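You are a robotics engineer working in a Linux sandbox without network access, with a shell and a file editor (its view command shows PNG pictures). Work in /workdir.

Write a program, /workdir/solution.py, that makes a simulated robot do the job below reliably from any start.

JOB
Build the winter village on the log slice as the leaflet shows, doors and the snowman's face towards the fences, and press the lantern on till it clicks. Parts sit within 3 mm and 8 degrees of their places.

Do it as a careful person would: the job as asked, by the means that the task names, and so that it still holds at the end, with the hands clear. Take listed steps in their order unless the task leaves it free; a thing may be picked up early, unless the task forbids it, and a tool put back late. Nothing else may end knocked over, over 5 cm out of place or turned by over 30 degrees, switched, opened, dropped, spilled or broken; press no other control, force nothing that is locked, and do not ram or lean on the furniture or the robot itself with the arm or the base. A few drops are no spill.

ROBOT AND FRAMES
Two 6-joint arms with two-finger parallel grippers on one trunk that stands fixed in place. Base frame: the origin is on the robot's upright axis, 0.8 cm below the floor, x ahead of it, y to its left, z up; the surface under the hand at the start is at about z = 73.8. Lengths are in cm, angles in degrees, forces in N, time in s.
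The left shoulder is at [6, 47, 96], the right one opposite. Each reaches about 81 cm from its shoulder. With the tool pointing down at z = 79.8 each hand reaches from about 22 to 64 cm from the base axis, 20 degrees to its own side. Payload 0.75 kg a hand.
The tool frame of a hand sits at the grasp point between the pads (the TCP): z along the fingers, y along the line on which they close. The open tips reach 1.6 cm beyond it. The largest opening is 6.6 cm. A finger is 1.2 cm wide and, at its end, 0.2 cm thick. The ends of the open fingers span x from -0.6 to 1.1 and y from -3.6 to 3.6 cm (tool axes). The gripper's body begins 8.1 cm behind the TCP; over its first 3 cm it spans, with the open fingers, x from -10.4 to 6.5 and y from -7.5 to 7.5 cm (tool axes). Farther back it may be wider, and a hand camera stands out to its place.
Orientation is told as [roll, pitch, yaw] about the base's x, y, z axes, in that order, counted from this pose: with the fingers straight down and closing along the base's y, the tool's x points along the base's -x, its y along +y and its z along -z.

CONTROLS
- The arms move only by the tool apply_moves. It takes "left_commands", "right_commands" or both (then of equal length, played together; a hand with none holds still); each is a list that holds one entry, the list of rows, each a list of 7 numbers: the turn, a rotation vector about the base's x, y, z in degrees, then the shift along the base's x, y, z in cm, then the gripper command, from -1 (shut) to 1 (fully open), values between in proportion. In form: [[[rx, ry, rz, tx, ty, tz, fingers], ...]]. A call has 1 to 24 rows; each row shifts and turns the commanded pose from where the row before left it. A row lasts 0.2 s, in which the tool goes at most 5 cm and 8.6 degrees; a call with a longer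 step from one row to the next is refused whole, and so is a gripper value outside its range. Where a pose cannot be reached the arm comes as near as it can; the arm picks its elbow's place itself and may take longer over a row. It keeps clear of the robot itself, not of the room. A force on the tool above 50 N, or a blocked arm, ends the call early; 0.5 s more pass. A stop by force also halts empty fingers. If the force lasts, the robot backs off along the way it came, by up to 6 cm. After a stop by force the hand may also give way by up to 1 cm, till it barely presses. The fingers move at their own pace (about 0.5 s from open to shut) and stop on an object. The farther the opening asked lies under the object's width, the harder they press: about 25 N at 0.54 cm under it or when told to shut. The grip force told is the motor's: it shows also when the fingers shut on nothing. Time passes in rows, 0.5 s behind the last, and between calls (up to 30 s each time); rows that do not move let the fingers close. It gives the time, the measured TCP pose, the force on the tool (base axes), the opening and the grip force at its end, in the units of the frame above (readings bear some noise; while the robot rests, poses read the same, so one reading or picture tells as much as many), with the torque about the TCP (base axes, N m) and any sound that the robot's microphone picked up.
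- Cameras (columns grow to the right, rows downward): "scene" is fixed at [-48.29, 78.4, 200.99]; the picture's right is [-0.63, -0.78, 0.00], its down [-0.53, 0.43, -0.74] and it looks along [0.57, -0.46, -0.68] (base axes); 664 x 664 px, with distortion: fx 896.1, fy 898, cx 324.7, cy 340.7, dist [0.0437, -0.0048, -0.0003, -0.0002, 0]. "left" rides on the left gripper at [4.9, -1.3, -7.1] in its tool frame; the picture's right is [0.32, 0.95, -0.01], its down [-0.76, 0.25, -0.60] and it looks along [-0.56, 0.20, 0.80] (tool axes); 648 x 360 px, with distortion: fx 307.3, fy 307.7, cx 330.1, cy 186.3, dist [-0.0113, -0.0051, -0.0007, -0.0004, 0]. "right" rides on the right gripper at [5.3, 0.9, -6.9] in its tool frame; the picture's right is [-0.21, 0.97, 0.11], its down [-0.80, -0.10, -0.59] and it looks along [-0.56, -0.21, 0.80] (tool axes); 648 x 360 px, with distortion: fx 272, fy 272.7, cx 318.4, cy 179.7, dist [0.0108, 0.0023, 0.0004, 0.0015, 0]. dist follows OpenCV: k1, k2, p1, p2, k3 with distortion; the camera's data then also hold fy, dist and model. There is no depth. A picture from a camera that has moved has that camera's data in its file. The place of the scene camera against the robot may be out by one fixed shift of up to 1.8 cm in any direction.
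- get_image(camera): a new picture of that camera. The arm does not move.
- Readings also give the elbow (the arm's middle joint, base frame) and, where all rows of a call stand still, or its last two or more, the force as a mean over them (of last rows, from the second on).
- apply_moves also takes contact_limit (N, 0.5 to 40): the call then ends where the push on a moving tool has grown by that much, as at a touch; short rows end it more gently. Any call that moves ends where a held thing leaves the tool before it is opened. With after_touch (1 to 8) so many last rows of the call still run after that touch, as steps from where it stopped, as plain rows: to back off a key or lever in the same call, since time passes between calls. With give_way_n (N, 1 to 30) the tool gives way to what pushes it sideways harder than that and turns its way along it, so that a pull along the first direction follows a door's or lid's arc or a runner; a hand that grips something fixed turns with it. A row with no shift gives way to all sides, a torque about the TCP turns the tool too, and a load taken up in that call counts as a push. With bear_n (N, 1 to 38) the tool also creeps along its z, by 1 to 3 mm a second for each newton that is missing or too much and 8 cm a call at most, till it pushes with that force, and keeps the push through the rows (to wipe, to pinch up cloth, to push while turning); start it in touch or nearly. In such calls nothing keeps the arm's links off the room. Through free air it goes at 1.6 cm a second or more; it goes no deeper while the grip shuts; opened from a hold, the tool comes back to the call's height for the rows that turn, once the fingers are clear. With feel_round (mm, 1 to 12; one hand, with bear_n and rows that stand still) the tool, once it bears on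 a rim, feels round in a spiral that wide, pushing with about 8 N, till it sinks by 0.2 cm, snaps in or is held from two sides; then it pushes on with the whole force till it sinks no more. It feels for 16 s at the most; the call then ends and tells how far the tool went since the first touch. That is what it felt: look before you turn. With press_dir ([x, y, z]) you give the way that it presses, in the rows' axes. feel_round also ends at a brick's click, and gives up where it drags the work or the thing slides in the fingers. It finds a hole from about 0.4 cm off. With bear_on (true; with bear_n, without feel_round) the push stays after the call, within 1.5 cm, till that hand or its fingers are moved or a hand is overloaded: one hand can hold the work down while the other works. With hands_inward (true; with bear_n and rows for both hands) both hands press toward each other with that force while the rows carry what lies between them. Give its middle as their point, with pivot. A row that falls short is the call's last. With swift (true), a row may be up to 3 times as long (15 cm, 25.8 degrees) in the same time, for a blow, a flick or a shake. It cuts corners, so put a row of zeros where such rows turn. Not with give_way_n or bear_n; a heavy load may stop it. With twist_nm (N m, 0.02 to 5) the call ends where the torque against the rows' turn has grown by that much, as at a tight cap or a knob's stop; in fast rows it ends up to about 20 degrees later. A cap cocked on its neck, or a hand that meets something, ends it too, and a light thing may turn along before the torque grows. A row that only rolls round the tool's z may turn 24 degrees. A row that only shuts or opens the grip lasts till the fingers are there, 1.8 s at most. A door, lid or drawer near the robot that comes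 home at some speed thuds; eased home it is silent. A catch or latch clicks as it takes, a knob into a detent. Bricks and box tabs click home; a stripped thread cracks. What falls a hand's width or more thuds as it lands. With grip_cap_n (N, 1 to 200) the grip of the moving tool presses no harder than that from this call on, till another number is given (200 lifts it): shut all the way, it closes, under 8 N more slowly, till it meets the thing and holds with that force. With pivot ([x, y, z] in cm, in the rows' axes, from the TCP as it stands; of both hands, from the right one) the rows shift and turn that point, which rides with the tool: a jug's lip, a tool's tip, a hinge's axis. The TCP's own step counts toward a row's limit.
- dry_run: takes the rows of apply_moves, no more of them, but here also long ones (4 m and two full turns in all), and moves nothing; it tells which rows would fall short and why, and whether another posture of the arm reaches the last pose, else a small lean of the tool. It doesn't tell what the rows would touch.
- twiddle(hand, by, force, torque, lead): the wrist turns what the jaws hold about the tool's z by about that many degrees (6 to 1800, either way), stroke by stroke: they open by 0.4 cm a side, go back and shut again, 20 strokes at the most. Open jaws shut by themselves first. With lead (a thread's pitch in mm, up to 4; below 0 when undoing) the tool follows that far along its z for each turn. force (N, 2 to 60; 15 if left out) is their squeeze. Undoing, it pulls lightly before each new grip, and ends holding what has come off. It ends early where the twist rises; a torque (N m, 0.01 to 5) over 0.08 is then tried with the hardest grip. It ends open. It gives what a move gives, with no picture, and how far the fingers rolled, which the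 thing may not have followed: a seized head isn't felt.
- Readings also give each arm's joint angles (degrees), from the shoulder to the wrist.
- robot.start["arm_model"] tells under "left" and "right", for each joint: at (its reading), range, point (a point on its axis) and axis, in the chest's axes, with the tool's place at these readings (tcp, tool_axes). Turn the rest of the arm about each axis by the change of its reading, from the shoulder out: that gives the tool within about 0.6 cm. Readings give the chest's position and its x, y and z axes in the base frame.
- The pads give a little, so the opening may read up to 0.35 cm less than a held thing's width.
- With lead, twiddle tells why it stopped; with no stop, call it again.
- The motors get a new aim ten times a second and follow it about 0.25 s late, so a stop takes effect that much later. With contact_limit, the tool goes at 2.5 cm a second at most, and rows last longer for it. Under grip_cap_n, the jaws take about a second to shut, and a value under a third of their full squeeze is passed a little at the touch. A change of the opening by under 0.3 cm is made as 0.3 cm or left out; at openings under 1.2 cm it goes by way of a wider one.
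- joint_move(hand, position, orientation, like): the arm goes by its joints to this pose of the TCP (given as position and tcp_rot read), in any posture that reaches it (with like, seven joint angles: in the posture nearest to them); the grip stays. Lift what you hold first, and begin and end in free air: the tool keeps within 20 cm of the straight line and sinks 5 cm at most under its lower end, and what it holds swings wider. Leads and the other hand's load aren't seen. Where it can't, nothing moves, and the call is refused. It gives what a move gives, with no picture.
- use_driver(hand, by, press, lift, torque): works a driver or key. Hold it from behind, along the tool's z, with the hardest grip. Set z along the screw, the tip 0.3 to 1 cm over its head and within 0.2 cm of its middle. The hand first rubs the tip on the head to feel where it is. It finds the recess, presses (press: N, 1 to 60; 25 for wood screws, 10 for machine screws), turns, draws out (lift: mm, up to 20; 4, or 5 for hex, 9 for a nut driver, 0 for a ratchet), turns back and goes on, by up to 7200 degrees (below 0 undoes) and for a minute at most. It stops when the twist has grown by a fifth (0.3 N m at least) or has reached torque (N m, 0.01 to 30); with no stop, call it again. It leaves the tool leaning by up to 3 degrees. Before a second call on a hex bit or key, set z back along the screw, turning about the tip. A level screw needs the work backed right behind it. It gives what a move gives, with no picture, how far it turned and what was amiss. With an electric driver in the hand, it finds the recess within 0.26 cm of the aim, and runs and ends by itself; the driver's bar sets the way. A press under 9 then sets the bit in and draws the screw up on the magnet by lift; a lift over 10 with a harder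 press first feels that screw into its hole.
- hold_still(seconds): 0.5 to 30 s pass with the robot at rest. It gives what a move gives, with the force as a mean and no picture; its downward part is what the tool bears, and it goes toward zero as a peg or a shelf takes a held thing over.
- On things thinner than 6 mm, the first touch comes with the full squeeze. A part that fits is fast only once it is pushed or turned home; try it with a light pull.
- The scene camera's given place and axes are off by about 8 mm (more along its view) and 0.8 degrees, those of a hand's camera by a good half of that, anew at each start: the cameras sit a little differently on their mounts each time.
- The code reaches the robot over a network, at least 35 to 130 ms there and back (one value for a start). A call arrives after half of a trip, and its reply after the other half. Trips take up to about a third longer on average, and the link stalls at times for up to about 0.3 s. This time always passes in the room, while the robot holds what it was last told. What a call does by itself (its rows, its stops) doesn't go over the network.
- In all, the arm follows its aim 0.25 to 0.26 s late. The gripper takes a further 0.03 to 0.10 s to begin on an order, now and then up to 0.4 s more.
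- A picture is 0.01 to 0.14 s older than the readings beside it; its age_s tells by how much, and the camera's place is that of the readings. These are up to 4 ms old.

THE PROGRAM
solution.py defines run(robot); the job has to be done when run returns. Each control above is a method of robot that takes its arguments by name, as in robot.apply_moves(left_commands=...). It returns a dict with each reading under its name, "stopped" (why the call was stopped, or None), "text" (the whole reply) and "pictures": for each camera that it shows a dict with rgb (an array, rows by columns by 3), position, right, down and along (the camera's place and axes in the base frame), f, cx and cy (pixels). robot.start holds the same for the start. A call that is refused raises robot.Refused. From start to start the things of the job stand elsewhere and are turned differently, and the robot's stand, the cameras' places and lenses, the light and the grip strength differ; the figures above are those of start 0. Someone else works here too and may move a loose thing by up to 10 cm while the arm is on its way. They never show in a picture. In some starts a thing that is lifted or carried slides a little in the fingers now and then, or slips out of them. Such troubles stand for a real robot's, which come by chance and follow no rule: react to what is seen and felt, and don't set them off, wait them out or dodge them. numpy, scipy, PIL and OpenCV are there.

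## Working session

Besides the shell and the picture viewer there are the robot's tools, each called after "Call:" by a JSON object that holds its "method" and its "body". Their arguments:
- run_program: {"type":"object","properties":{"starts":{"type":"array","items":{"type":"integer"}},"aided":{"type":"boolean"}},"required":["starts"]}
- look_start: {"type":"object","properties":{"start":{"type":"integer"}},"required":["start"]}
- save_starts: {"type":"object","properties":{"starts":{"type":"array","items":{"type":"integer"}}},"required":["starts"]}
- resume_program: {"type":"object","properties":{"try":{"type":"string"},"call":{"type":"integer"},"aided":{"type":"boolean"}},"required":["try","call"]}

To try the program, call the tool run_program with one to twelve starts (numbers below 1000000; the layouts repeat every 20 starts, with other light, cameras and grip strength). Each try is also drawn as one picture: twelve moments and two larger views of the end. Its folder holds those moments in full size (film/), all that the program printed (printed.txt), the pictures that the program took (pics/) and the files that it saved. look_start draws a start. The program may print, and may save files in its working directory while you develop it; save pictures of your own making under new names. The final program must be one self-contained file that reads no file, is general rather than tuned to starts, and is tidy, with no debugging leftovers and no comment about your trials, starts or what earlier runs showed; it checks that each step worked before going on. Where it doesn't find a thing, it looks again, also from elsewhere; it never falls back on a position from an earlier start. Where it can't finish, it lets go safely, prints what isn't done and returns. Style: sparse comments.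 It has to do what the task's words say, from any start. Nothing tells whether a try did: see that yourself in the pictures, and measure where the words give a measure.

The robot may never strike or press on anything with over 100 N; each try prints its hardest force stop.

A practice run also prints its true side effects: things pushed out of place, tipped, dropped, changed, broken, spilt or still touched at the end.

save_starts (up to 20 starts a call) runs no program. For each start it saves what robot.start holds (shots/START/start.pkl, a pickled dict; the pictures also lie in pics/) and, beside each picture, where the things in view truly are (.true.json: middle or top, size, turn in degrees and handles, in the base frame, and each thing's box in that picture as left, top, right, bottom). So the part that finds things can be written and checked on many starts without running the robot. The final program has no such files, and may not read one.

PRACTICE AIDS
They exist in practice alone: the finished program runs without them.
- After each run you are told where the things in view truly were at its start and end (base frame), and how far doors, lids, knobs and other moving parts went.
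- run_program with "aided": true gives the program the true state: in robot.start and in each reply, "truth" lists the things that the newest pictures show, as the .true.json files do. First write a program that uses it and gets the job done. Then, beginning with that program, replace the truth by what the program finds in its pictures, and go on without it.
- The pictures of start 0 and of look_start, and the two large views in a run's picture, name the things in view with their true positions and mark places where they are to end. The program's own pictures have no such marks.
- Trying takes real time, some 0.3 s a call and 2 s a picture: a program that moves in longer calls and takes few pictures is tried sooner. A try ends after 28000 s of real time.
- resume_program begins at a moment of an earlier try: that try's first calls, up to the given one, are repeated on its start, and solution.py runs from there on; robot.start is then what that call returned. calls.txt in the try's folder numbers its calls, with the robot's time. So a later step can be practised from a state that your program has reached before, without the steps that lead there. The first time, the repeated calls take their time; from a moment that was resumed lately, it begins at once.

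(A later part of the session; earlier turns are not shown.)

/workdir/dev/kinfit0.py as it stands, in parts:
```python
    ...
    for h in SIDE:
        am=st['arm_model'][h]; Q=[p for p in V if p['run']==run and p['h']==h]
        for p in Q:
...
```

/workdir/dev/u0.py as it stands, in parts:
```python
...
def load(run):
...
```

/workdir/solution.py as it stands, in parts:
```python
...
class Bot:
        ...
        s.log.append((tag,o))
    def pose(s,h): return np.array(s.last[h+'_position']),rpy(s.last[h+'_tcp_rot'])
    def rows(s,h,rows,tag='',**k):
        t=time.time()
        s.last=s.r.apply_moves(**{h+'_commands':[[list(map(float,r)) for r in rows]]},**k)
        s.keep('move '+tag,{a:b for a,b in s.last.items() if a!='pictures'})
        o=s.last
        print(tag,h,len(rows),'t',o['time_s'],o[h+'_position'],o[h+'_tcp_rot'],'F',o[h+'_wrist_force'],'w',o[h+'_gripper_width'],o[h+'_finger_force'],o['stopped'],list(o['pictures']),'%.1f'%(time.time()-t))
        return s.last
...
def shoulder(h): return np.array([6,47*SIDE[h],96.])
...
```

View /workdir/tmp/a.jpg

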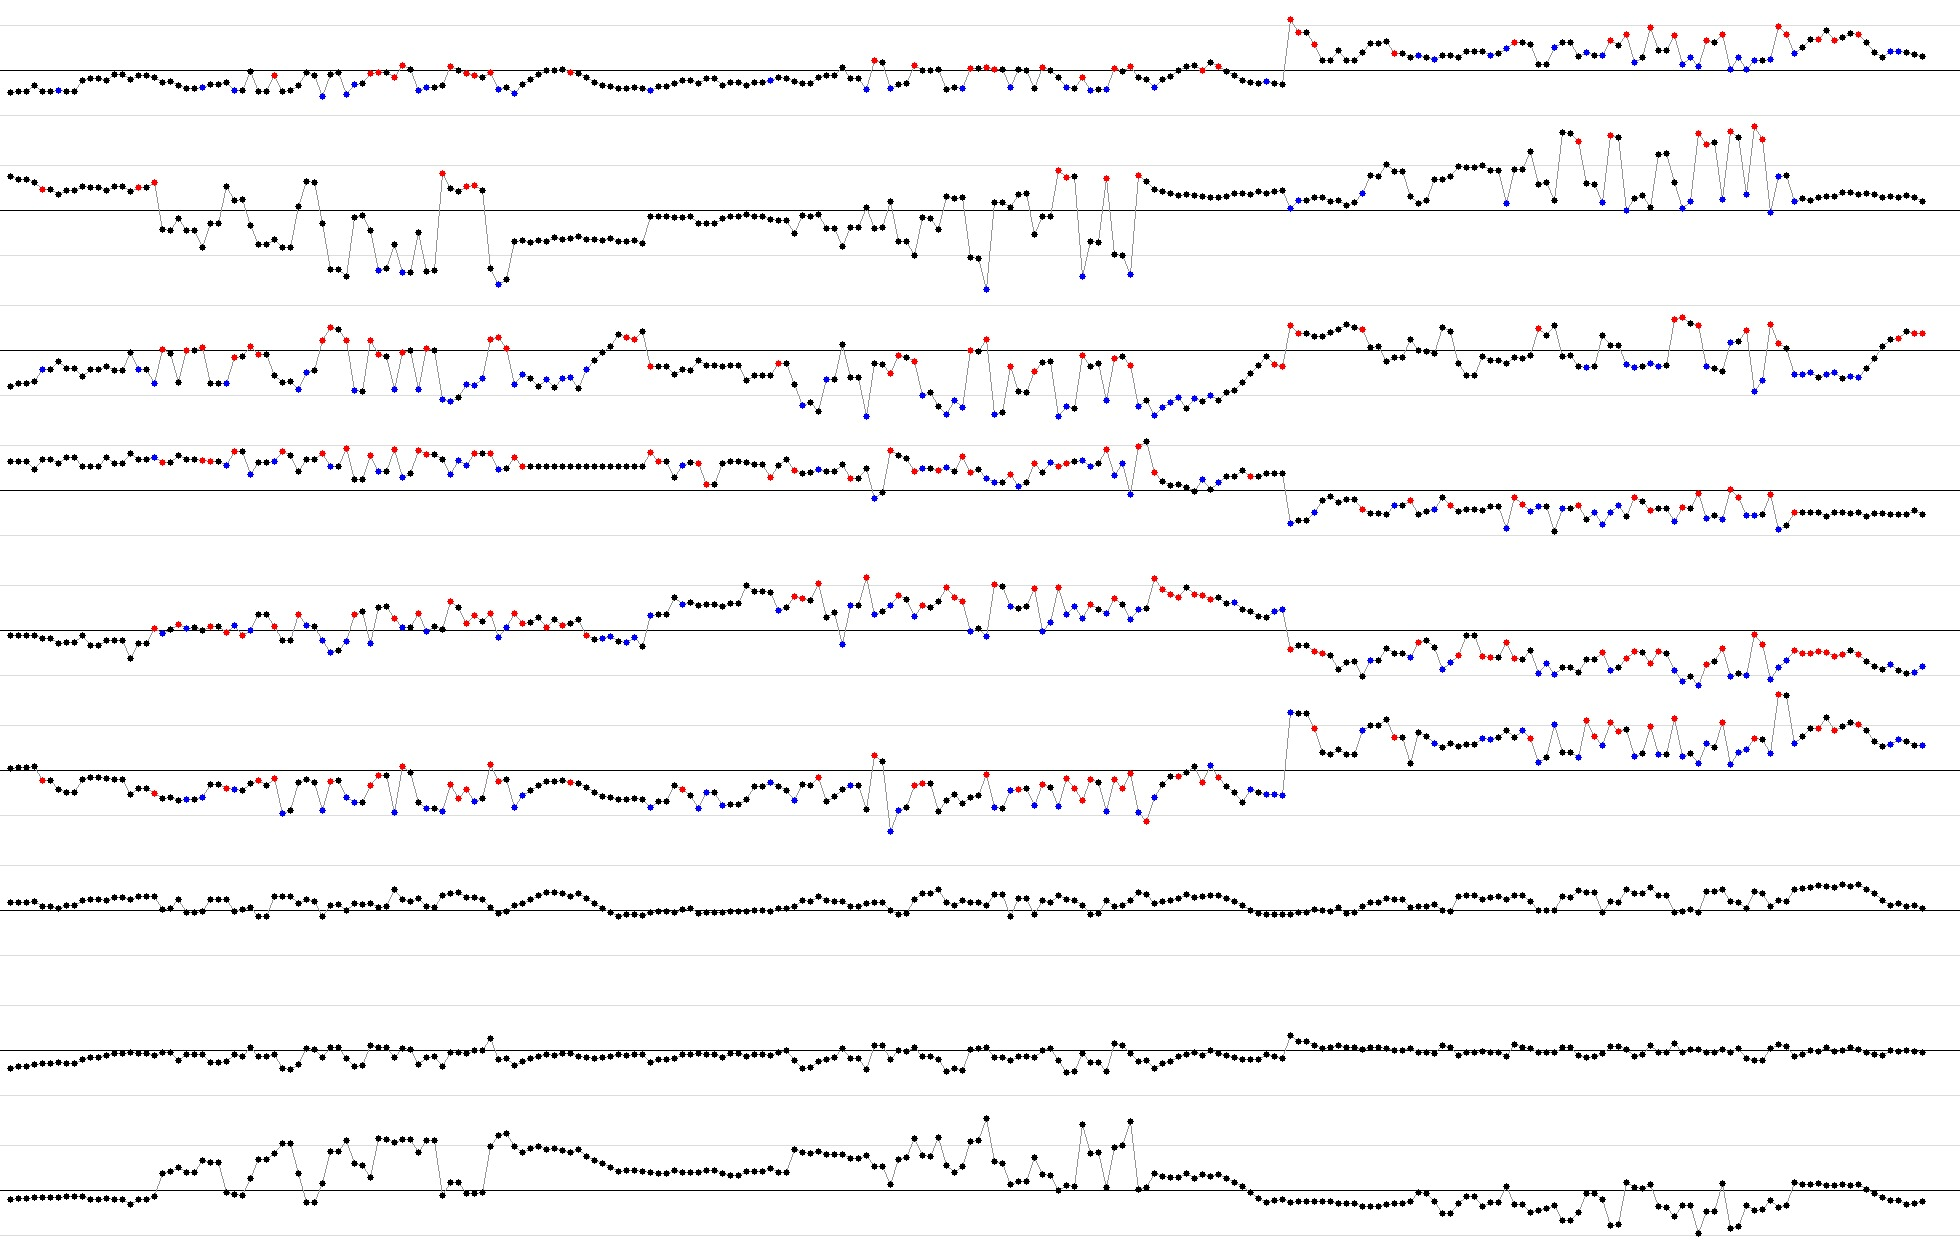

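```bash
cd /workdir && mkdir -p dev/src && cat > dev/src/10_geom.py <<'E'
"""Builds the winter village on the log slice.

The arms are calibrated against the slice, every part is found by fitting its shape to the hand
cameras' pictures, and each step of the leaflet is checked before the next one begins.
Lengths are in cm and angles in radians; poses are 4 x 4 matrices in the base frame.
"""
import itertools

import cv2
import numpy as np
from scipy.spatial import ConvexHull
from scipy.spatial.transform import Rotation

DEG = np.pi / 180
UP = np.array([0.0, 0.0, 1.0])


# ---------------------------------------------------------------- geometry

def turn(axis, angle):
    angle = np.asarray(angle, float)
    i, j = (axis + 1) % 3, (axis + 2) % 3
    T = np.tile(np.eye(4), angle.shape + (1, 1))
    T[..., i, i] = T[..., j, j] = np.cos(angle)
    T[..., j, i] = np.sin(angle)
    T[..., i, j] = -T[..., j, i]
    return T


def shift(v):
    v = np.asarray(v, float)
    T = np.tile(np.eye(4), v.shape[:-1] + (1, 1))
    T[..., :3, 3] = v
    return T


def motion(v):
    """The pose with rotation vector v[:3] and position v[3:]."""
    v = np.asarray(v, float)
    T = shift(v[..., 3:])
    T[..., :3, :3] = Rotation.from_rotvec(v[..., :3]).as_matrix()
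    return T


def inverse(T):
    out = np.zeros_like(T)
    out[..., :3, :3] = np.swapaxes(T[..., :3, :3], -1, -2)
    out[..., :3, 3:] = -out[..., :3, :3] @ T[..., :3, 3:]
    out[..., 3, 3] = 1
    return out


def nudged(T, v):
    """T turned about its own origin by v[:3] and shifted by v[3:], in the outer axes."""
    out = motion(v)
    out[..., :3, :3] = out[..., :3, :3] @ T[..., :3, :3]
    out[..., :3, 3] += T[..., :3, 3]
    return out


def change(A, B):
    """The v for which nudged(A, v) is B."""
    R = B[..., :3, :3] @ np.swapaxes(A[..., :3, :3], -1, -2)
    return np.concatenate([Rotation.from_matrix(R).as_rotvec(), B[..., :3, 3] - A[..., :3, 3]], -1)


def carried(T, points):
    return points @ np.swapaxes(T[..., :3, :3], -1, -2) + T[..., None, :3, 3]


def length(v):
    return np.sqrt(np.sum(np.square(v), -1))


def unit(v):
    return v / (length(v)[..., None] + 1e-12)


def wrap(angle, period=2 * np.pi):
    return (angle + period / 2) % period - period / 2


def heading(T):
    return np.arctan2(T[..., 1, 0], T[..., 0, 0])


def grid(*axes):
    return np.stack(np.meshgrid(*axes, indexing='ij'), -1).reshape(-1, len(axes)).astype(float)


def firmness(tilt, yaw, across, height):
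    """Information matrix of a pose from its spreads in degrees and cm."""
    return np.diag(np.array([tilt * DEG, tilt * DEG, yaw * DEG, across, across, height]) ** -2.0)
E
cat > dev/src/40_arm.py <<'E'


# ---------------------------------------------------------------- arms

UPPER_ARM, FOREARM, HAND = np.array([6.0, 0.0, 30.0]), 30.0, 20.0
JOINT_LOW = np.array([-170, -60, 23, -165, 14, -168]) * DEG
JOINT_HIGH = np.array([170, 68.5, 165, 165, 121, 168]) * DEG
WIDEST = 6.6
# spreads of: joint offsets, their growth with load, the shoulder's pose, the camera's mount
ERROR_SPREAD = np.r_[np.array([1, 1, 1.5, 3, 3, 3, .01, .5, .5, .3, .3, .01, .15, .15, .01]) * DEG,
                     [.3] * 3, [.8 * DEG] * 3, [.5] * 3]


def joint_loads(q):
    """Gravity's torque on each joint, as a share of its largest."""
    fore = q[..., 1] + q[..., 2]
    s, c = np.sin(fore), np.cos(fore)
    s3, c3, s4, c4 = np.sin(q[..., 3]), np.cos(q[..., 3]), np.sin(q[..., 4]), np.cos(q[..., 4])
    elbow = 0.8 * s + 0.2 * (s * c4 + c * c3 * s4)
    return np.stack([0 * s, 0.57 * np.sin(q[..., 1] + 0.2) + 0.43 * elbow, elbow,
                     -s * s3 * s4, s * c3 * c4 + c * s4, 0 * s], -1)


def forward(q):
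    """Tool pose from the shoulder."""
    return (turn(2, q[..., 0]) @ turn(1, q[..., 1]) @ shift(UPPER_ARM) @ turn(1, q[..., 2])
            @ shift(FOREARM * UP) @ turn(2, q[..., 3]) @ turn(1, q[..., 4]) @ turn(2, q[..., 5])
            @ shift(HAND * UP))


def backward(T):
    """Joint angles for a tool pose from the shoulder; out of reach the elbow is straight."""
    wrist = T[..., :3, 3] - HAND * T[..., :3, 2]
    upper, crook = length(UPPER_ARM), np.arctan2(UPPER_ARM[0], UPPER_ARM[2])
    bend = np.arccos(np.clip((length(wrist) ** 2 - upper ** 2 - FOREARM ** 2) / (2 * upper * FOREARM), -1, 1))
    lift = (np.arctan2(length(wrist[..., :2]), wrist[..., 2]) - crook
            - np.arctan2(FOREARM * np.sin(bend), upper + FOREARM * np.cos(bend)))
    waist = np.arctan2(wrist[..., 1], wrist[..., 0])
    M = inverse(turn(2, waist) @ turn(1, lift + bend + crook)) @ T
    return np.stack([waist, lift, bend + crook, np.arctan2(M[..., 1, 2], M[..., 0, 2]),
                     np.arccos(np.clip(M[..., 2, 2], -1, 1)), np.arctan2(M[..., 2, 1], -M[..., 2, 0])], -1)


def tool_pose(position, yaw, lean):
    """The tool pointing down, its fingers swung by lean towards the direction yaw."""
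    return shift(position) @ turn(2, yaw) @ turn(1, np.pi - lean)


class Arm:
    """One arm: its calibration, and moves that allow for the friction in its joints."""

    def __init__(self, robot, name):
        start = robot.start
        self.robot, self.name = robot, name
        self.shoulder = np.add(start['chest position'], start['arm_model'][name]['point'][1])
        self.errors = np.zeros(len(ERROR_SPREAD))
        self.strain = np.zeros(6)
        self.read(start)
        self.opening = self.width
        self.given_mount = inverse(shift(self.shoulder) @ forward(self.q)) @ camera_pose(start['pictures'][name])

    def read(self, reply):
        T = shift(reply[self.name + '_position'] - self.shoulder)
        T[:3, :3] = Rotation.from_euler('xyz', reply[self.name + '_tcp_rot'], degrees=True).as_matrix()
        self.q = backward(T @ turn(1, np.pi))
        self.width = reply[self.name + '_gripper_width']
        self.force = np.array(reply.get(self.name + '_mean force', reply[self.name + '_wrist_force']))
        self.reply = reply

    def tool_at(self, q, errors=None):
        e = self.errors if errors is None else errors
        return shift(self.shoulder) @ motion(e[12:18]) @ forward(q + e[:6] + e[6:12] * joint_loads(q))

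    def mount(self, errors=None):
        return self.given_mount @ motion((self.errors if errors is None else errors)[18:])

    @property
    def tool(self):
        return self.tool_at(self.q)

    def joints_for(self, T):
        e = self.errors
        q = backward(inverse(shift(self.shoulder) @ motion(e[12:18])) @ T) - e[:6]
        return q - e[6:12] * joint_loads(q)

    def reaches(self, T):
        q = self.joints_for(T)
        return np.all((q > JOINT_LOW) & (q < JOINT_HIGH), -1)

    def bearing(self, point):
        return np.arctan2(point[1] - self.shoulder[1], point[0] - self.shoulder[0])

    @staticmethod
    def play(q):
        """How far each joint's command must lead before the joint moves."""
        return (np.array([.2, .45, .25, .15, .2, .15]) + [0, .85, .3, 0, 0, 0] * abs(joint_loads(q))) * DEG

    @staticmethod
    def sag(q):
        return np.array([0, 1.6, .5, 0, 0, 0]) * joint_loads(q) * DEG

    def send(self, steps, **options):
        fingers = float(np.clip(2 * self.opening / WIDEST - 1, -1, 1))
        rows = [[*map(float, step[:3] / DEG), *map(float, step[3:]), fingers] for step in steps]
        self.read(self.robot.apply_moves(**{self.name + '_commands': [rows]}, **options))
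        return self.reply

    def follow(self, path, rest=0, **options):
        """Goes through the joint angles of path, one a row. False if a call was stopped."""
        for begin in range(0, len(path), 24 - rest):
            piece = path[begin:begin + 24 - rest]
            before, strain = self.q, self.strain
            aims = [before + strain - self.sag(before)]
            reached = before
            for q in piece:
                moving = abs(q - reached) > 0.02 * DEG
                strain = np.where(moving, np.sign(q - reached) * self.play(q), strain)
                reached = np.where(moving, q, reached)
                aims.append(reached + strain - self.sag(reached))
            poses = forward(np.array(aims))
            pause = rest if begin + len(piece) == len(path) else 0
            self.send(np.r_[change(poses[:-1], poses[1:]), np.zeros((pause, 6))], **options)
            play = self.play(self.q)
            pulled = (self.q - before) * np.sign(strain) > 0.12 * DEG
            self.strain = np.where(pulled, np.sign(strain) * play, np.clip(strain + reached - self.q, -play, play))
            if self.reply['stopped']:
                return False
        return True

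    def line(self, goal, pace=3.0):
        """Joint angles along the straight way to a nearby pose."""
        whole = change(self.tool, goal)
        count = int(max(length(whole[3:]) / pace, length(whole[:3]) / (1.6 * pace * DEG))) + 1
        return self.joints_for(nudged(self.tool, np.arange(1, count + 1)[:, None] / count * whole))

    def sweep(self, goal, start=None):
        """Joint angles along a way on which the joints turn evenly and the height changes evenly."""
        start = self.tool if start is None else start
        a, b = self.joints_for(start), self.joints_for(goal)
        share = np.linspace(0, 1, 301)
        path = a + share[:, None] * (b - a)
        poses = self.tool_at(path)
        poses[:, 2, 3] = np.maximum(poses[:, 2, 3], start[2, 3] + share * (goal[2, 3] - start[2, 3]))
        path = self.joints_for(poses)
        steps = change(poses[:-1], poses[1:])
        rows = np.r_[0, np.cumsum(np.maximum(length(steps[:, 3:]) / 4, length(steps[:, :3]) / (7.5 * DEG)))]
        marks = np.linspace(min(0.3, rows[-1]), rows[-1], int(rows[-1]) + 2)
        return np.stack([np.interp(marks, rows, joint) for joint in path.T], 1)

    def set_fingers(self, opening, rows=3, **options):
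        self.opening = opening
        self.send(np.zeros((rows, 6)), **options)

    def look(self):
        picture = self.robot.get_image(camera=self.name)['pictures'][self.name]
        self.q = backward(shift(-self.shoulder) @ camera_pose(picture) @ inverse(self.given_mount))
        view = View(picture, self.tool @ self.mount())
        view.q, view.width = self.q, self.width
        view.hide(finger_solids(self.width), self.tool)
        return view
E
cat > dev/src/30_vision.py <<'E'


# ---------------------------------------------------------------- pictures

def camera_pose(picture):
    T = shift(picture['position'])
    T[:3, :3] = Rotation.from_matrix(np.transpose([picture['right'], picture['down'], picture['along']])).as_matrix()
    return T


def sample(image, pixels, mode=cv2.INTER_LINEAR):
    flat = np.float32(pixels).reshape(-1, 2)
    padded = np.zeros((len(flat) // 512 + 1, 512, 2), np.float32)
    padded.reshape(-1, 2)[:len(flat)] = flat
    values = cv2.remap(image, padded, None, mode).reshape((-1,) + image.shape[2:])
    return values[:len(flat)].reshape(pixels.shape[:-1] + image.shape[2:])


class View:
    """An undistorted picture with its camera's pose."""

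    def __init__(self, picture, pose=None):
        self.focal = np.array([picture['f'], picture.get('fy', picture['f'])])
        self.middle = np.array([picture['cx'], picture['cy']])
        K = np.array([[self.focal[0], 0, self.middle[0]], [0, self.focal[1], self.middle[1]], [0, 0, 1]])
        rgb = np.ascontiguousarray(picture['rgb'], np.uint8)
        maps = cv2.initUndistortRectifyMap(K, np.float64(picture.get('dist', np.zeros(5))), None, K,
                                           rgb.shape[1::-1], cv2.CV_32FC1)
        self.rgb = cv2.remap(rgb, *maps, cv2.INTER_CUBIC, borderMode=cv2.BORDER_REPLICATE)
        inside = cv2.remap(np.ones(rgb.shape[:2], np.uint8), *maps, cv2.INTER_NEAREST)
        self.frame = cv2.erode(inside, np.ones((5, 5)), borderValue=0)
        self.clear = self.frame.copy()
        self.smooth = cv2.GaussianBlur(np.float32(self.rgb), (0, 0), 0.7)
        self.pose = camera_pose(picture) if pose is None else pose

    def pixels(self, points):
        local = (points - self.pose[:3, 3]) @ self.pose[:3, :3]
        return local[..., :2] / np.maximum(local[..., 2:], 0.05) * self.focal + self.middle

    def hide(self, solids, T):
        pass


def finger_solids(width):
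    return []


RECESSES = [(-4, 6, 2.85, 2.85), (.4, 6, 5.05, 3.65), (10.5, .5, 4.25, 3.25), (-5, -8.2, 5.65, 1.45), (2.8, -8.2, 5.65, 1.45)]
BORES = [(-10.5, 4, 3.13), (7.8, 7.2, 3.13), (-12.2, -3, 2.53), (10.2, -6.2, 2.53), (-4.5, -1.5, 2.22), (3.5, -1.8, 2.73)]


def slice_edges():
    """Points on the edges of the slice's pale face, with the directions in which it lies."""
    points, normals = [], []
    for x, y, long, wide in RECESSES:
        for side in (-1, 1):
            for a in np.linspace(-.42, .42, int(3 * long)):
                points.append([x + a * long, y + side * wide / 2, 0])
                normals.append([0, side, 0])
            for a in np.linspace(-.36, .36, int(3 * wide)):
                points.append([x + side * long / 2, y + a * wide, 0])
                normals.append([side, 0, 0])
    for (x, y, across), a in itertools.product(BORES, np.arange(0, 360, 20) * DEG):
        normals.append([np.cos(a), np.sin(a), 0])
        points.append([x, y, 0] + np.multiply(normals[-1], across / 2))
    for a in np.arange(0, 360, 2) * DEG:
        normals.append(-unit(np.array([np.cos(a) / 16.3, np.sin(a) / 11.85, 0])))
        points.append([16.29 * np.cos(a), 11.85 * np.sin(a), 0] - normals[-1] * (.048 * np.sin(5 * a + .15) + .033 * np.sin(11 * a - 1.17)))
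    return np.array(points), np.array(normals, float)


SLICE_POINTS, SLICE_NORMALS = slice_edges()
PALENESS = np.float32([0.1, 0.3, 0.6])


def slopes(grey, blur):
    """Gradient field with the strong edges all equally long."""
    grey = cv2.GaussianBlur(grey, (0, 0), blur)
    field = np.dstack([cv2.Sobel(grey, -1, 1, 0), cv2.Sobel(grey, -1, 0, 1)]) / 8
    return field / (length(field)[..., None] + 9 / blur)


def search_slice(view, height):
    """Rough pose of the slice, wherever it lies in the picture."""
    cell, corner = 0.4, np.array([10.0, -55.0])
    spots = grid(np.arange(275), np.arange(190))[:, ::-1] * cell + corner
    pixels = view.pixels(np.c_[spots, np.full(len(spots), height)]).reshape(275, 190, 2)
    field = slopes(sample(view.smooth, pixels) @ PALENESS, 1) * sample(view.clear, pixels)[..., None]
    best = (-np.inf, None)
    for yaw in np.arange(0, 360, 3) * DEG:
        template = np.zeros((91, 91, 2), np.float32)
        at = np.rint(carried(turn(2, yaw), SLICE_POINTS) / cell).astype(int) + 45
        np.add.at(template, (at[:, 1], at[:, 0]), carried(turn(2, yaw), SLICE_NORMALS)[:, :2])
        _, score, _, place = cv2.minMaxLoc(cv2.matchTemplate(field, template, cv2.TM_CCORR))
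        if score > best[0]:
            best = (score, shift([*(corner + np.add(place, 45) * cell), height]) @ turn(2, yaw))
    return best[1]


def swing_to_slice(view, T, span):
    """The slice's pose T, swung about the camera by up to span degrees to match the picture."""
    field = slopes(view.smooth @ PALENESS, 2.5) * view.clear[..., None]
    points, normals = carried(T, SLICE_POINTS[::2]), SLICE_NORMALS[::2] @ T[:3, :3].T
    across = across_edges(view, points, np.cross(normals, UP), normals)[1]
    steps = np.arange(-span, span + 0.1, 0.8)
    swings = view.pose @ motion(grid(steps, steps, steps[::2], [0], [0], [0]) * DEG) @ inverse(view.pose)
    scores = np.sum(sample(field, view.pixels(carried(swings, points))) * across, (1, 2))
    return swings[np.argmax(scores)] @ T


def across_edges(view, points, tangents, outward):
    """Pixels of edge points and the directions across their edges."""
    pixels = view.pixels(points)
    across = unit((view.pixels(points + 0.01 * tangents) - pixels)[:, ::-1] * [1, -1])
    side = np.sum((view.pixels(points + 0.01 * outward) - pixels) * across, 1)
    return pixels, across * np.where(side < 0, -1, 1)[:, None]


def nearest_edges(view, pixels, across, reach, contrast=None):
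    """How far along `across` the picture has an edge, and how strong it is."""
    steps = np.arange(-reach - 1, reach + 1.1, 0.5)
    line = pixels[:, None] + steps[:, None] * across[:, None]
    colours = sample(view.smooth, line)
    rise = colours[:, 2:] - colours[:, :-2]
    rise = length(rise) / 1.7 if contrast is None else np.maximum(rise @ contrast, 0)
    a, b, c = rise[:, :-2], rise[:, 1:-1], rise[:, 2:]
    peak = b * (b >= a) * (b >= c) * sample(view.clear, line[:, 2:-2], cv2.INTER_NEAREST)
    best = np.arange(len(pixels)), np.argmax(peak * np.exp(-(steps[2:-2] / reach) ** 2), 1)
    finer = 0.25 * (a[best] - c[best]) / np.minimum(a[best] - 2 * b[best] + c[best], -1e-6)
    return steps[2:-2][best[1]] + np.clip(finer, -0.5, 0.5), peak[best]


def fit(views, edges_of, T, prior, reaches, anchor=None, contrast=None):
    """Moves the pose T till its edges lie on those in the views.

    Gives the pose, the information that the views hold on it, and the share of edges met.
    """
    anchor = T if anchor is None else anchor
    for reach in reaches:
        rates, gaps, strengths = [], [], []
        for view in views:
            points, tangents, outward = edges_of(view, T)
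            pixels, across = across_edges(view, points, tangents, outward)
            seen = sample(view.clear, pixels, cv2.INTER_NEAREST) > 0
            points, pixels, across = points[seen], pixels[seen], across[seen]
            gap, strength = nearest_edges(view, pixels, across, reach, contrast)
            depth = (points - view.pose[:3, 3]) @ view.pose[:3, 2]
            pull = np.c_[across * view.focal, -np.sum(across * (pixels - view.middle), 1)]
            pull = pull @ view.pose[:3, :3].T / depth[:, None]
            rates.append(np.c_[np.cross(points - T[:3, 3], pull), pull])
            gaps.append(gap)
            strengths.append(strength)
        rate, gap, strength = map(np.concatenate, (rates, gaps, strengths))
        trust = np.clip((strength - 2) / 8, 0, 1)
        spread, step = max(0.45, reach / 4), np.zeros(6)
        for softness in (3, 1.5, 1, 1):
            weight = trust / (1 + ((gap - rate @ step) / (softness * spread)) ** 2) / (2 * spread) ** 2
            information = rate.T * weight @ rate
            step = np.linalg.solve(information + prior, rate.T * weight @ gap + prior @ change(T, anchor))
        T = nudged(T, step)
    met = (abs(gap - rate @ step) < 1) & (strength > 3)
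    return T, information, met.sum() / (len(met) + 10)


def fit_slice(views, T, prior, reaches):
    def edges_of(view, T):
        normals = SLICE_NORMALS @ T[:3, :3].T
        return carried(T, SLICE_POINTS), np.cross(normals, T[:3, 2]), normals
    return fit(views, edges_of, T, prior, reaches, contrast=PALENESS)


def least_squares(residuals, x, spread, rounds=4):
    for _ in range(rounds):
        r = residuals(x)
        J = np.stack([(residuals(x + step) - r) * 1e3 for step in np.diag(spread) * 1e-3], 1)
        x = x - spread * np.linalg.solve(J.T @ J, J.T @ r)
    return x
E
cat > dev/rec.py <<'E'


import pickle as _pickle, time as _time, os as _os
cv2.setNumThreads(1)
class Recorder:
    def __init__(s, robot):
        s.r = robot; s.start = robot.start; s.Refused = robot.Refused; s.n = 0; s.truth = {}
        s.f = open('log.pkl', 'wb'); _pickle.dump(('start', {}, robot.start), s.f); s.t = 0
    def __getattr__(s, name):
        def call(**k):
            try:
                o = getattr(s.r, name)(**k)
            except s.Refused as e:
                _pickle.dump((name, k, str(e)), s.f); s.n += 1; note('REFUSED', e); raise
            _pickle.dump((name, k, o), s.f); s.f.flush(); s.n += 1; s.t = o.get('time_s', s.t); s.last = o
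            extra = [l for l in o['text'].split('\n') if not l.startswith(('left_', 'right_', 'time_s', 'chest', 'taken')) and 'allow a turn' not in l]
            if extra: note('  SAYS', ' | '.join(extra))
            return o
        return call
_R = None; _N = None
def note(*a):
    global _N
    if _N is None: _N = open('notes.txt', 'w')
    with np.printoptions(precision=2, suppress=True, linewidth=200):
        print('%4d %5.0f %4.0f' % (_R.n, _R.t, _time.process_time()), *[('%.2f' % x if isinstance(x, (float, np.floating)) else x) for x in a], file=_N, flush=True)
_run = run
def run(robot):
    global _R
    _R = Recorder(robot)
    _run(_R)
E
cat > dev/exp1.py <<'E'

def viewpoint(arm, target, distance, yaw, slant, lowest):
    """A reachable tool pose whose camera sees target above the fingertips, close to the wishes."""
    sight = unit(arm.mount()[:3, :3] @ [0, -0.25, 1])
    options = grid(distance + np.arange(-4, 13, 2), yaw + np.arange(-60, 61, 15) * DEG, np.arange(-30, 56, 5) * DEG)
    poses = tool_pose(np.zeros(3), options[:, 1], options[:, 2])
    poses[:, :3, 3] = target - carried(poses, arm.mount()[None, :3, 3])[:, 0] - options[:, :1] * (poses[:, :3, :3] @ sight)
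    cost = length((options - [distance, yaw, slant]) / [4, 25 * DEG, 10 * DEG])
    cost[~arm.reaches(poses) | (poses[:, 2, 3] < lowest) | (poses[:, 0, 3] < 22)] = np.inf
    return poses[np.argmin(cost)] if np.isfinite(cost.min()) else None

def park(arm):
    T = tool_pose(arm.shoulder + [24, 3 * np.sign(arm.shoulder[1]), 8], 0, 0)
    arm.follow(arm.sweep(T))

def solve(arms, sights, guess):
    n = len(ERROR_SPREAD)
    spread = np.r_[ERROR_SPREAD, ERROR_SPREAD, 1e-4, 1e-4, .1, 3, 3, 3]
    def residuals(x):
        out = [x / spread]; S = nudged(guess, x[-6:])
        for i, arm in enumerate(arms):
            mine = [s for s in sights if s[0] is arm]
            if mine:
                e = x[i * n:i * n + n]; q, rel, W = (np.array([s[k] for s in mine]) for k in (1, 2, 3))
                out.append((W @ change(S, arm.tool_at(q, e) @ arm.mount(e) @ rel)[..., None]).ravel())
        return np.concatenate(out)
    x = least_squares(residuals, np.r_[arms[0].errors, arms[1].errors, np.zeros(6)], spread, 3)
    arms[0].errors, arms[1].errors = x[:n], x[n:2 * n]
    return nudged(guess, x[-6:]), residuals(x)[len(x):]

def calibrate(robot, arms, wishes):
    for arm in arms: park(arm)
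    scene = View(robot.get_image(camera='scene')['pictures']['scene'])
    S, _, met = fit_slice([scene], search_slice(scene, 76.8), firmness(1, 10, 3, 3), [5, 3, 2, 2])
    note('scene', S[:3, 3], heading(S) / DEG, met)
    guess = S = shift(S[:3, 3]) @ turn(2, heading(S)); sights = []
    for arm in arms:
        for k, (d, yaw, slant) in enumerate(wishes):
            T = viewpoint(arm, S[:3, 3], d, arm.bearing(S[:3, 3]) + yaw * DEG * np.sign(arm.shoulder[1]), slant * DEG, S[2, 3] + (14 if k < 2 else 11))
            if T is None: continue
            arm.follow(arm.sweep(T), rest=2); view = arm.look()
            M, info, met = fit_slice([view], swing_to_slice(view, S, 9.6 if k < 3 else 3.2), firmness(5, 5, 3, 3), [10, 6, 4, 2, 2])
            note(arm.name, k, T[:3, 3], met, change(S, M) / ([DEG] * 3 + [1] * 3), 'miss', change(T, arm.tool) / ([DEG] * 3 + [1] * 3))
            if met > .4:
                W = np.linalg.cholesky(np.linalg.inv(np.linalg.inv(info) + np.linalg.inv(firmness(.08, .08, .04, .04)))).T
                sights.append((arm, view.q, inverse(view.pose) @ M, W)); S, r = solve(arms, sights, guess)
        note(arm.errors[:15] / DEG, arm.errors[15:18], arm.errors[18:21] / DEG, arm.errors[21:], r.std(), S[:3, 3], heading(S) / DEG)
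        yield arm, S
        park(arm)
E
cat > dev/exp1r.py <<'E'

def run(robot):
    arms = [Arm(robot, n) for n in ('left', 'right')]
    for arm, S in calibrate(robot, arms, [(30, 0, 0), (28, 45, -10), (24, 100, 0), (26, 140, -10), (24, 40, 30), (24, 0, 35), (24, -45, 20), (26, -100, -5), (22, -20, -15), (36, 10, 0)]):
        side = np.sign(arm.shoulder[1])
        for x, y, d, yaw, slant in [(0, 22, 34, 0, -10), (0, 30, 28, -60, 0), (0, 30, 28, 60, 0), (8, 30, 24, 0, -10), (-8, 30, 24, 0, -15), (0, 26, 30, -120, -5)]:
            c = S[:3, 3] + [x, y * side, -2.4]
            T = viewpoint(arm, c, d, yaw * DEG * side, slant * DEG, S[2, 3] + 11)
            if T is None: continue
            arm.follow(arm.sweep(T), rest=2); arm.look(); note('survey', arm.name, T[:3, 3])
        c = S[:3, 3]; b = arm.bearing(c); c = c - 5 * np.array([np.cos(b), np.sin(b), 0])
        T = next(T for T in tool_pose(c + 12 * UP, b, np.arange(-15, 50, 5) * DEG) if arm.reaches(T))
        arm.follow(arm.sweep(T)); arm.follow(arm.line(shift(-8.5 * UP) @ T))
        for w in (6.6, 4.4, 2.2, 0.8, 6.6):
            arm.set_fingers(w); arm.look(); note('finger', arm.name, arm.width)
        arm.follow(arm.line(T))
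E
cat dev/src/10_geom.py dev/src/30_vision.py dev/src/40_arm.py dev/exp1.py dev/exp1r.py dev/rec.py > solution.py
python3 - <<'E'
import pickle,json,time
exec(open('/workdir/solution.py').read())
np.set_printoptions(precision=2,suppress=True)
for s in range(20):
    d=pickle.load(open(f'/workdir/shots/{s}/start.pkl','rb')); L=json.load(open(f'/workdir/shots/{s}/pics/000_scene.true.json'))['things'][0]
    t=time.time(); v=View(d['pictures']['scene']); S,_,met=fit_slice([v], search_slice(v, 76.8), firmness(1, 10, 3, 3), [5, 3, 2, 2])
    print(s,S[:3,3]-[*L['centre'][:2],L['foot_top_z'][1]],'%.1f %.2f %.2fs'%(heading(S)/DEG-L['yaw'],met,time.time()-t),end=' | ')
E
(sleep 100; ps aux --sort=-%cpu | head -5 | cut -c1-160; free -m) > tmp/ps.txt 2>&1 &
```

```text
0 [ 1.15  2.55 -1.61] 0.4 0.63 0.39s | 1 [1.7  2.13 2.2 ] 0.7 0.79 0.39s | 2 [-0.06  1.3  -0.91] 0.0 0.96 0.40s | 3 [-0.99 -2.22  0.37] -0.4 0.63 0.37s | 4 [-0.97 -1.    1.42] 1.1 0.83 0.38s | 5 [-1.97 -0.74 -0.16] 0.0 0.98 0.38s | 6 [ 0.74 -0.78  0.72] 0.1 0.98 0.39s | 7 [-2.47  0.87  1.24] -0.4 0.98 0.39s | 8 [ 2.52  0.93 -1.22] -0.0 0.52 0.40s | 9 [-0.59 -1.37  0.67] 0.8 0.78 0.38s | 10 [-1.84 -0.26  1.26] -0.1 0.95 0.38s | 11 [-1.26  1.2  -0.87] -0.5 0.50 0.38s | 12 [-0.43 -0.34  1.19] 0.4 0.98 0.40s | 13 [ 1.77 -2.65 -0.43] 0.1 0.98 0.39s | 14 [-2.27  0.22 -0.98] -0.5 0.98 0.39s | 15 [-0.14  0.42  1.37] -0.2 0.98 0.39s | 16 [ 0.26 -1.89 -1.49] 0.0 0.80 0.39s | 17 [-1.88  2.04 -0.41] -0.8 0.65 0.41s | 18 [-2.57 -1.01 -0.85] -1.1 0.54 0.41s | 19 [ 1.27 -2.58 -1.33] -0.1 0.40 0.40s | 
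```

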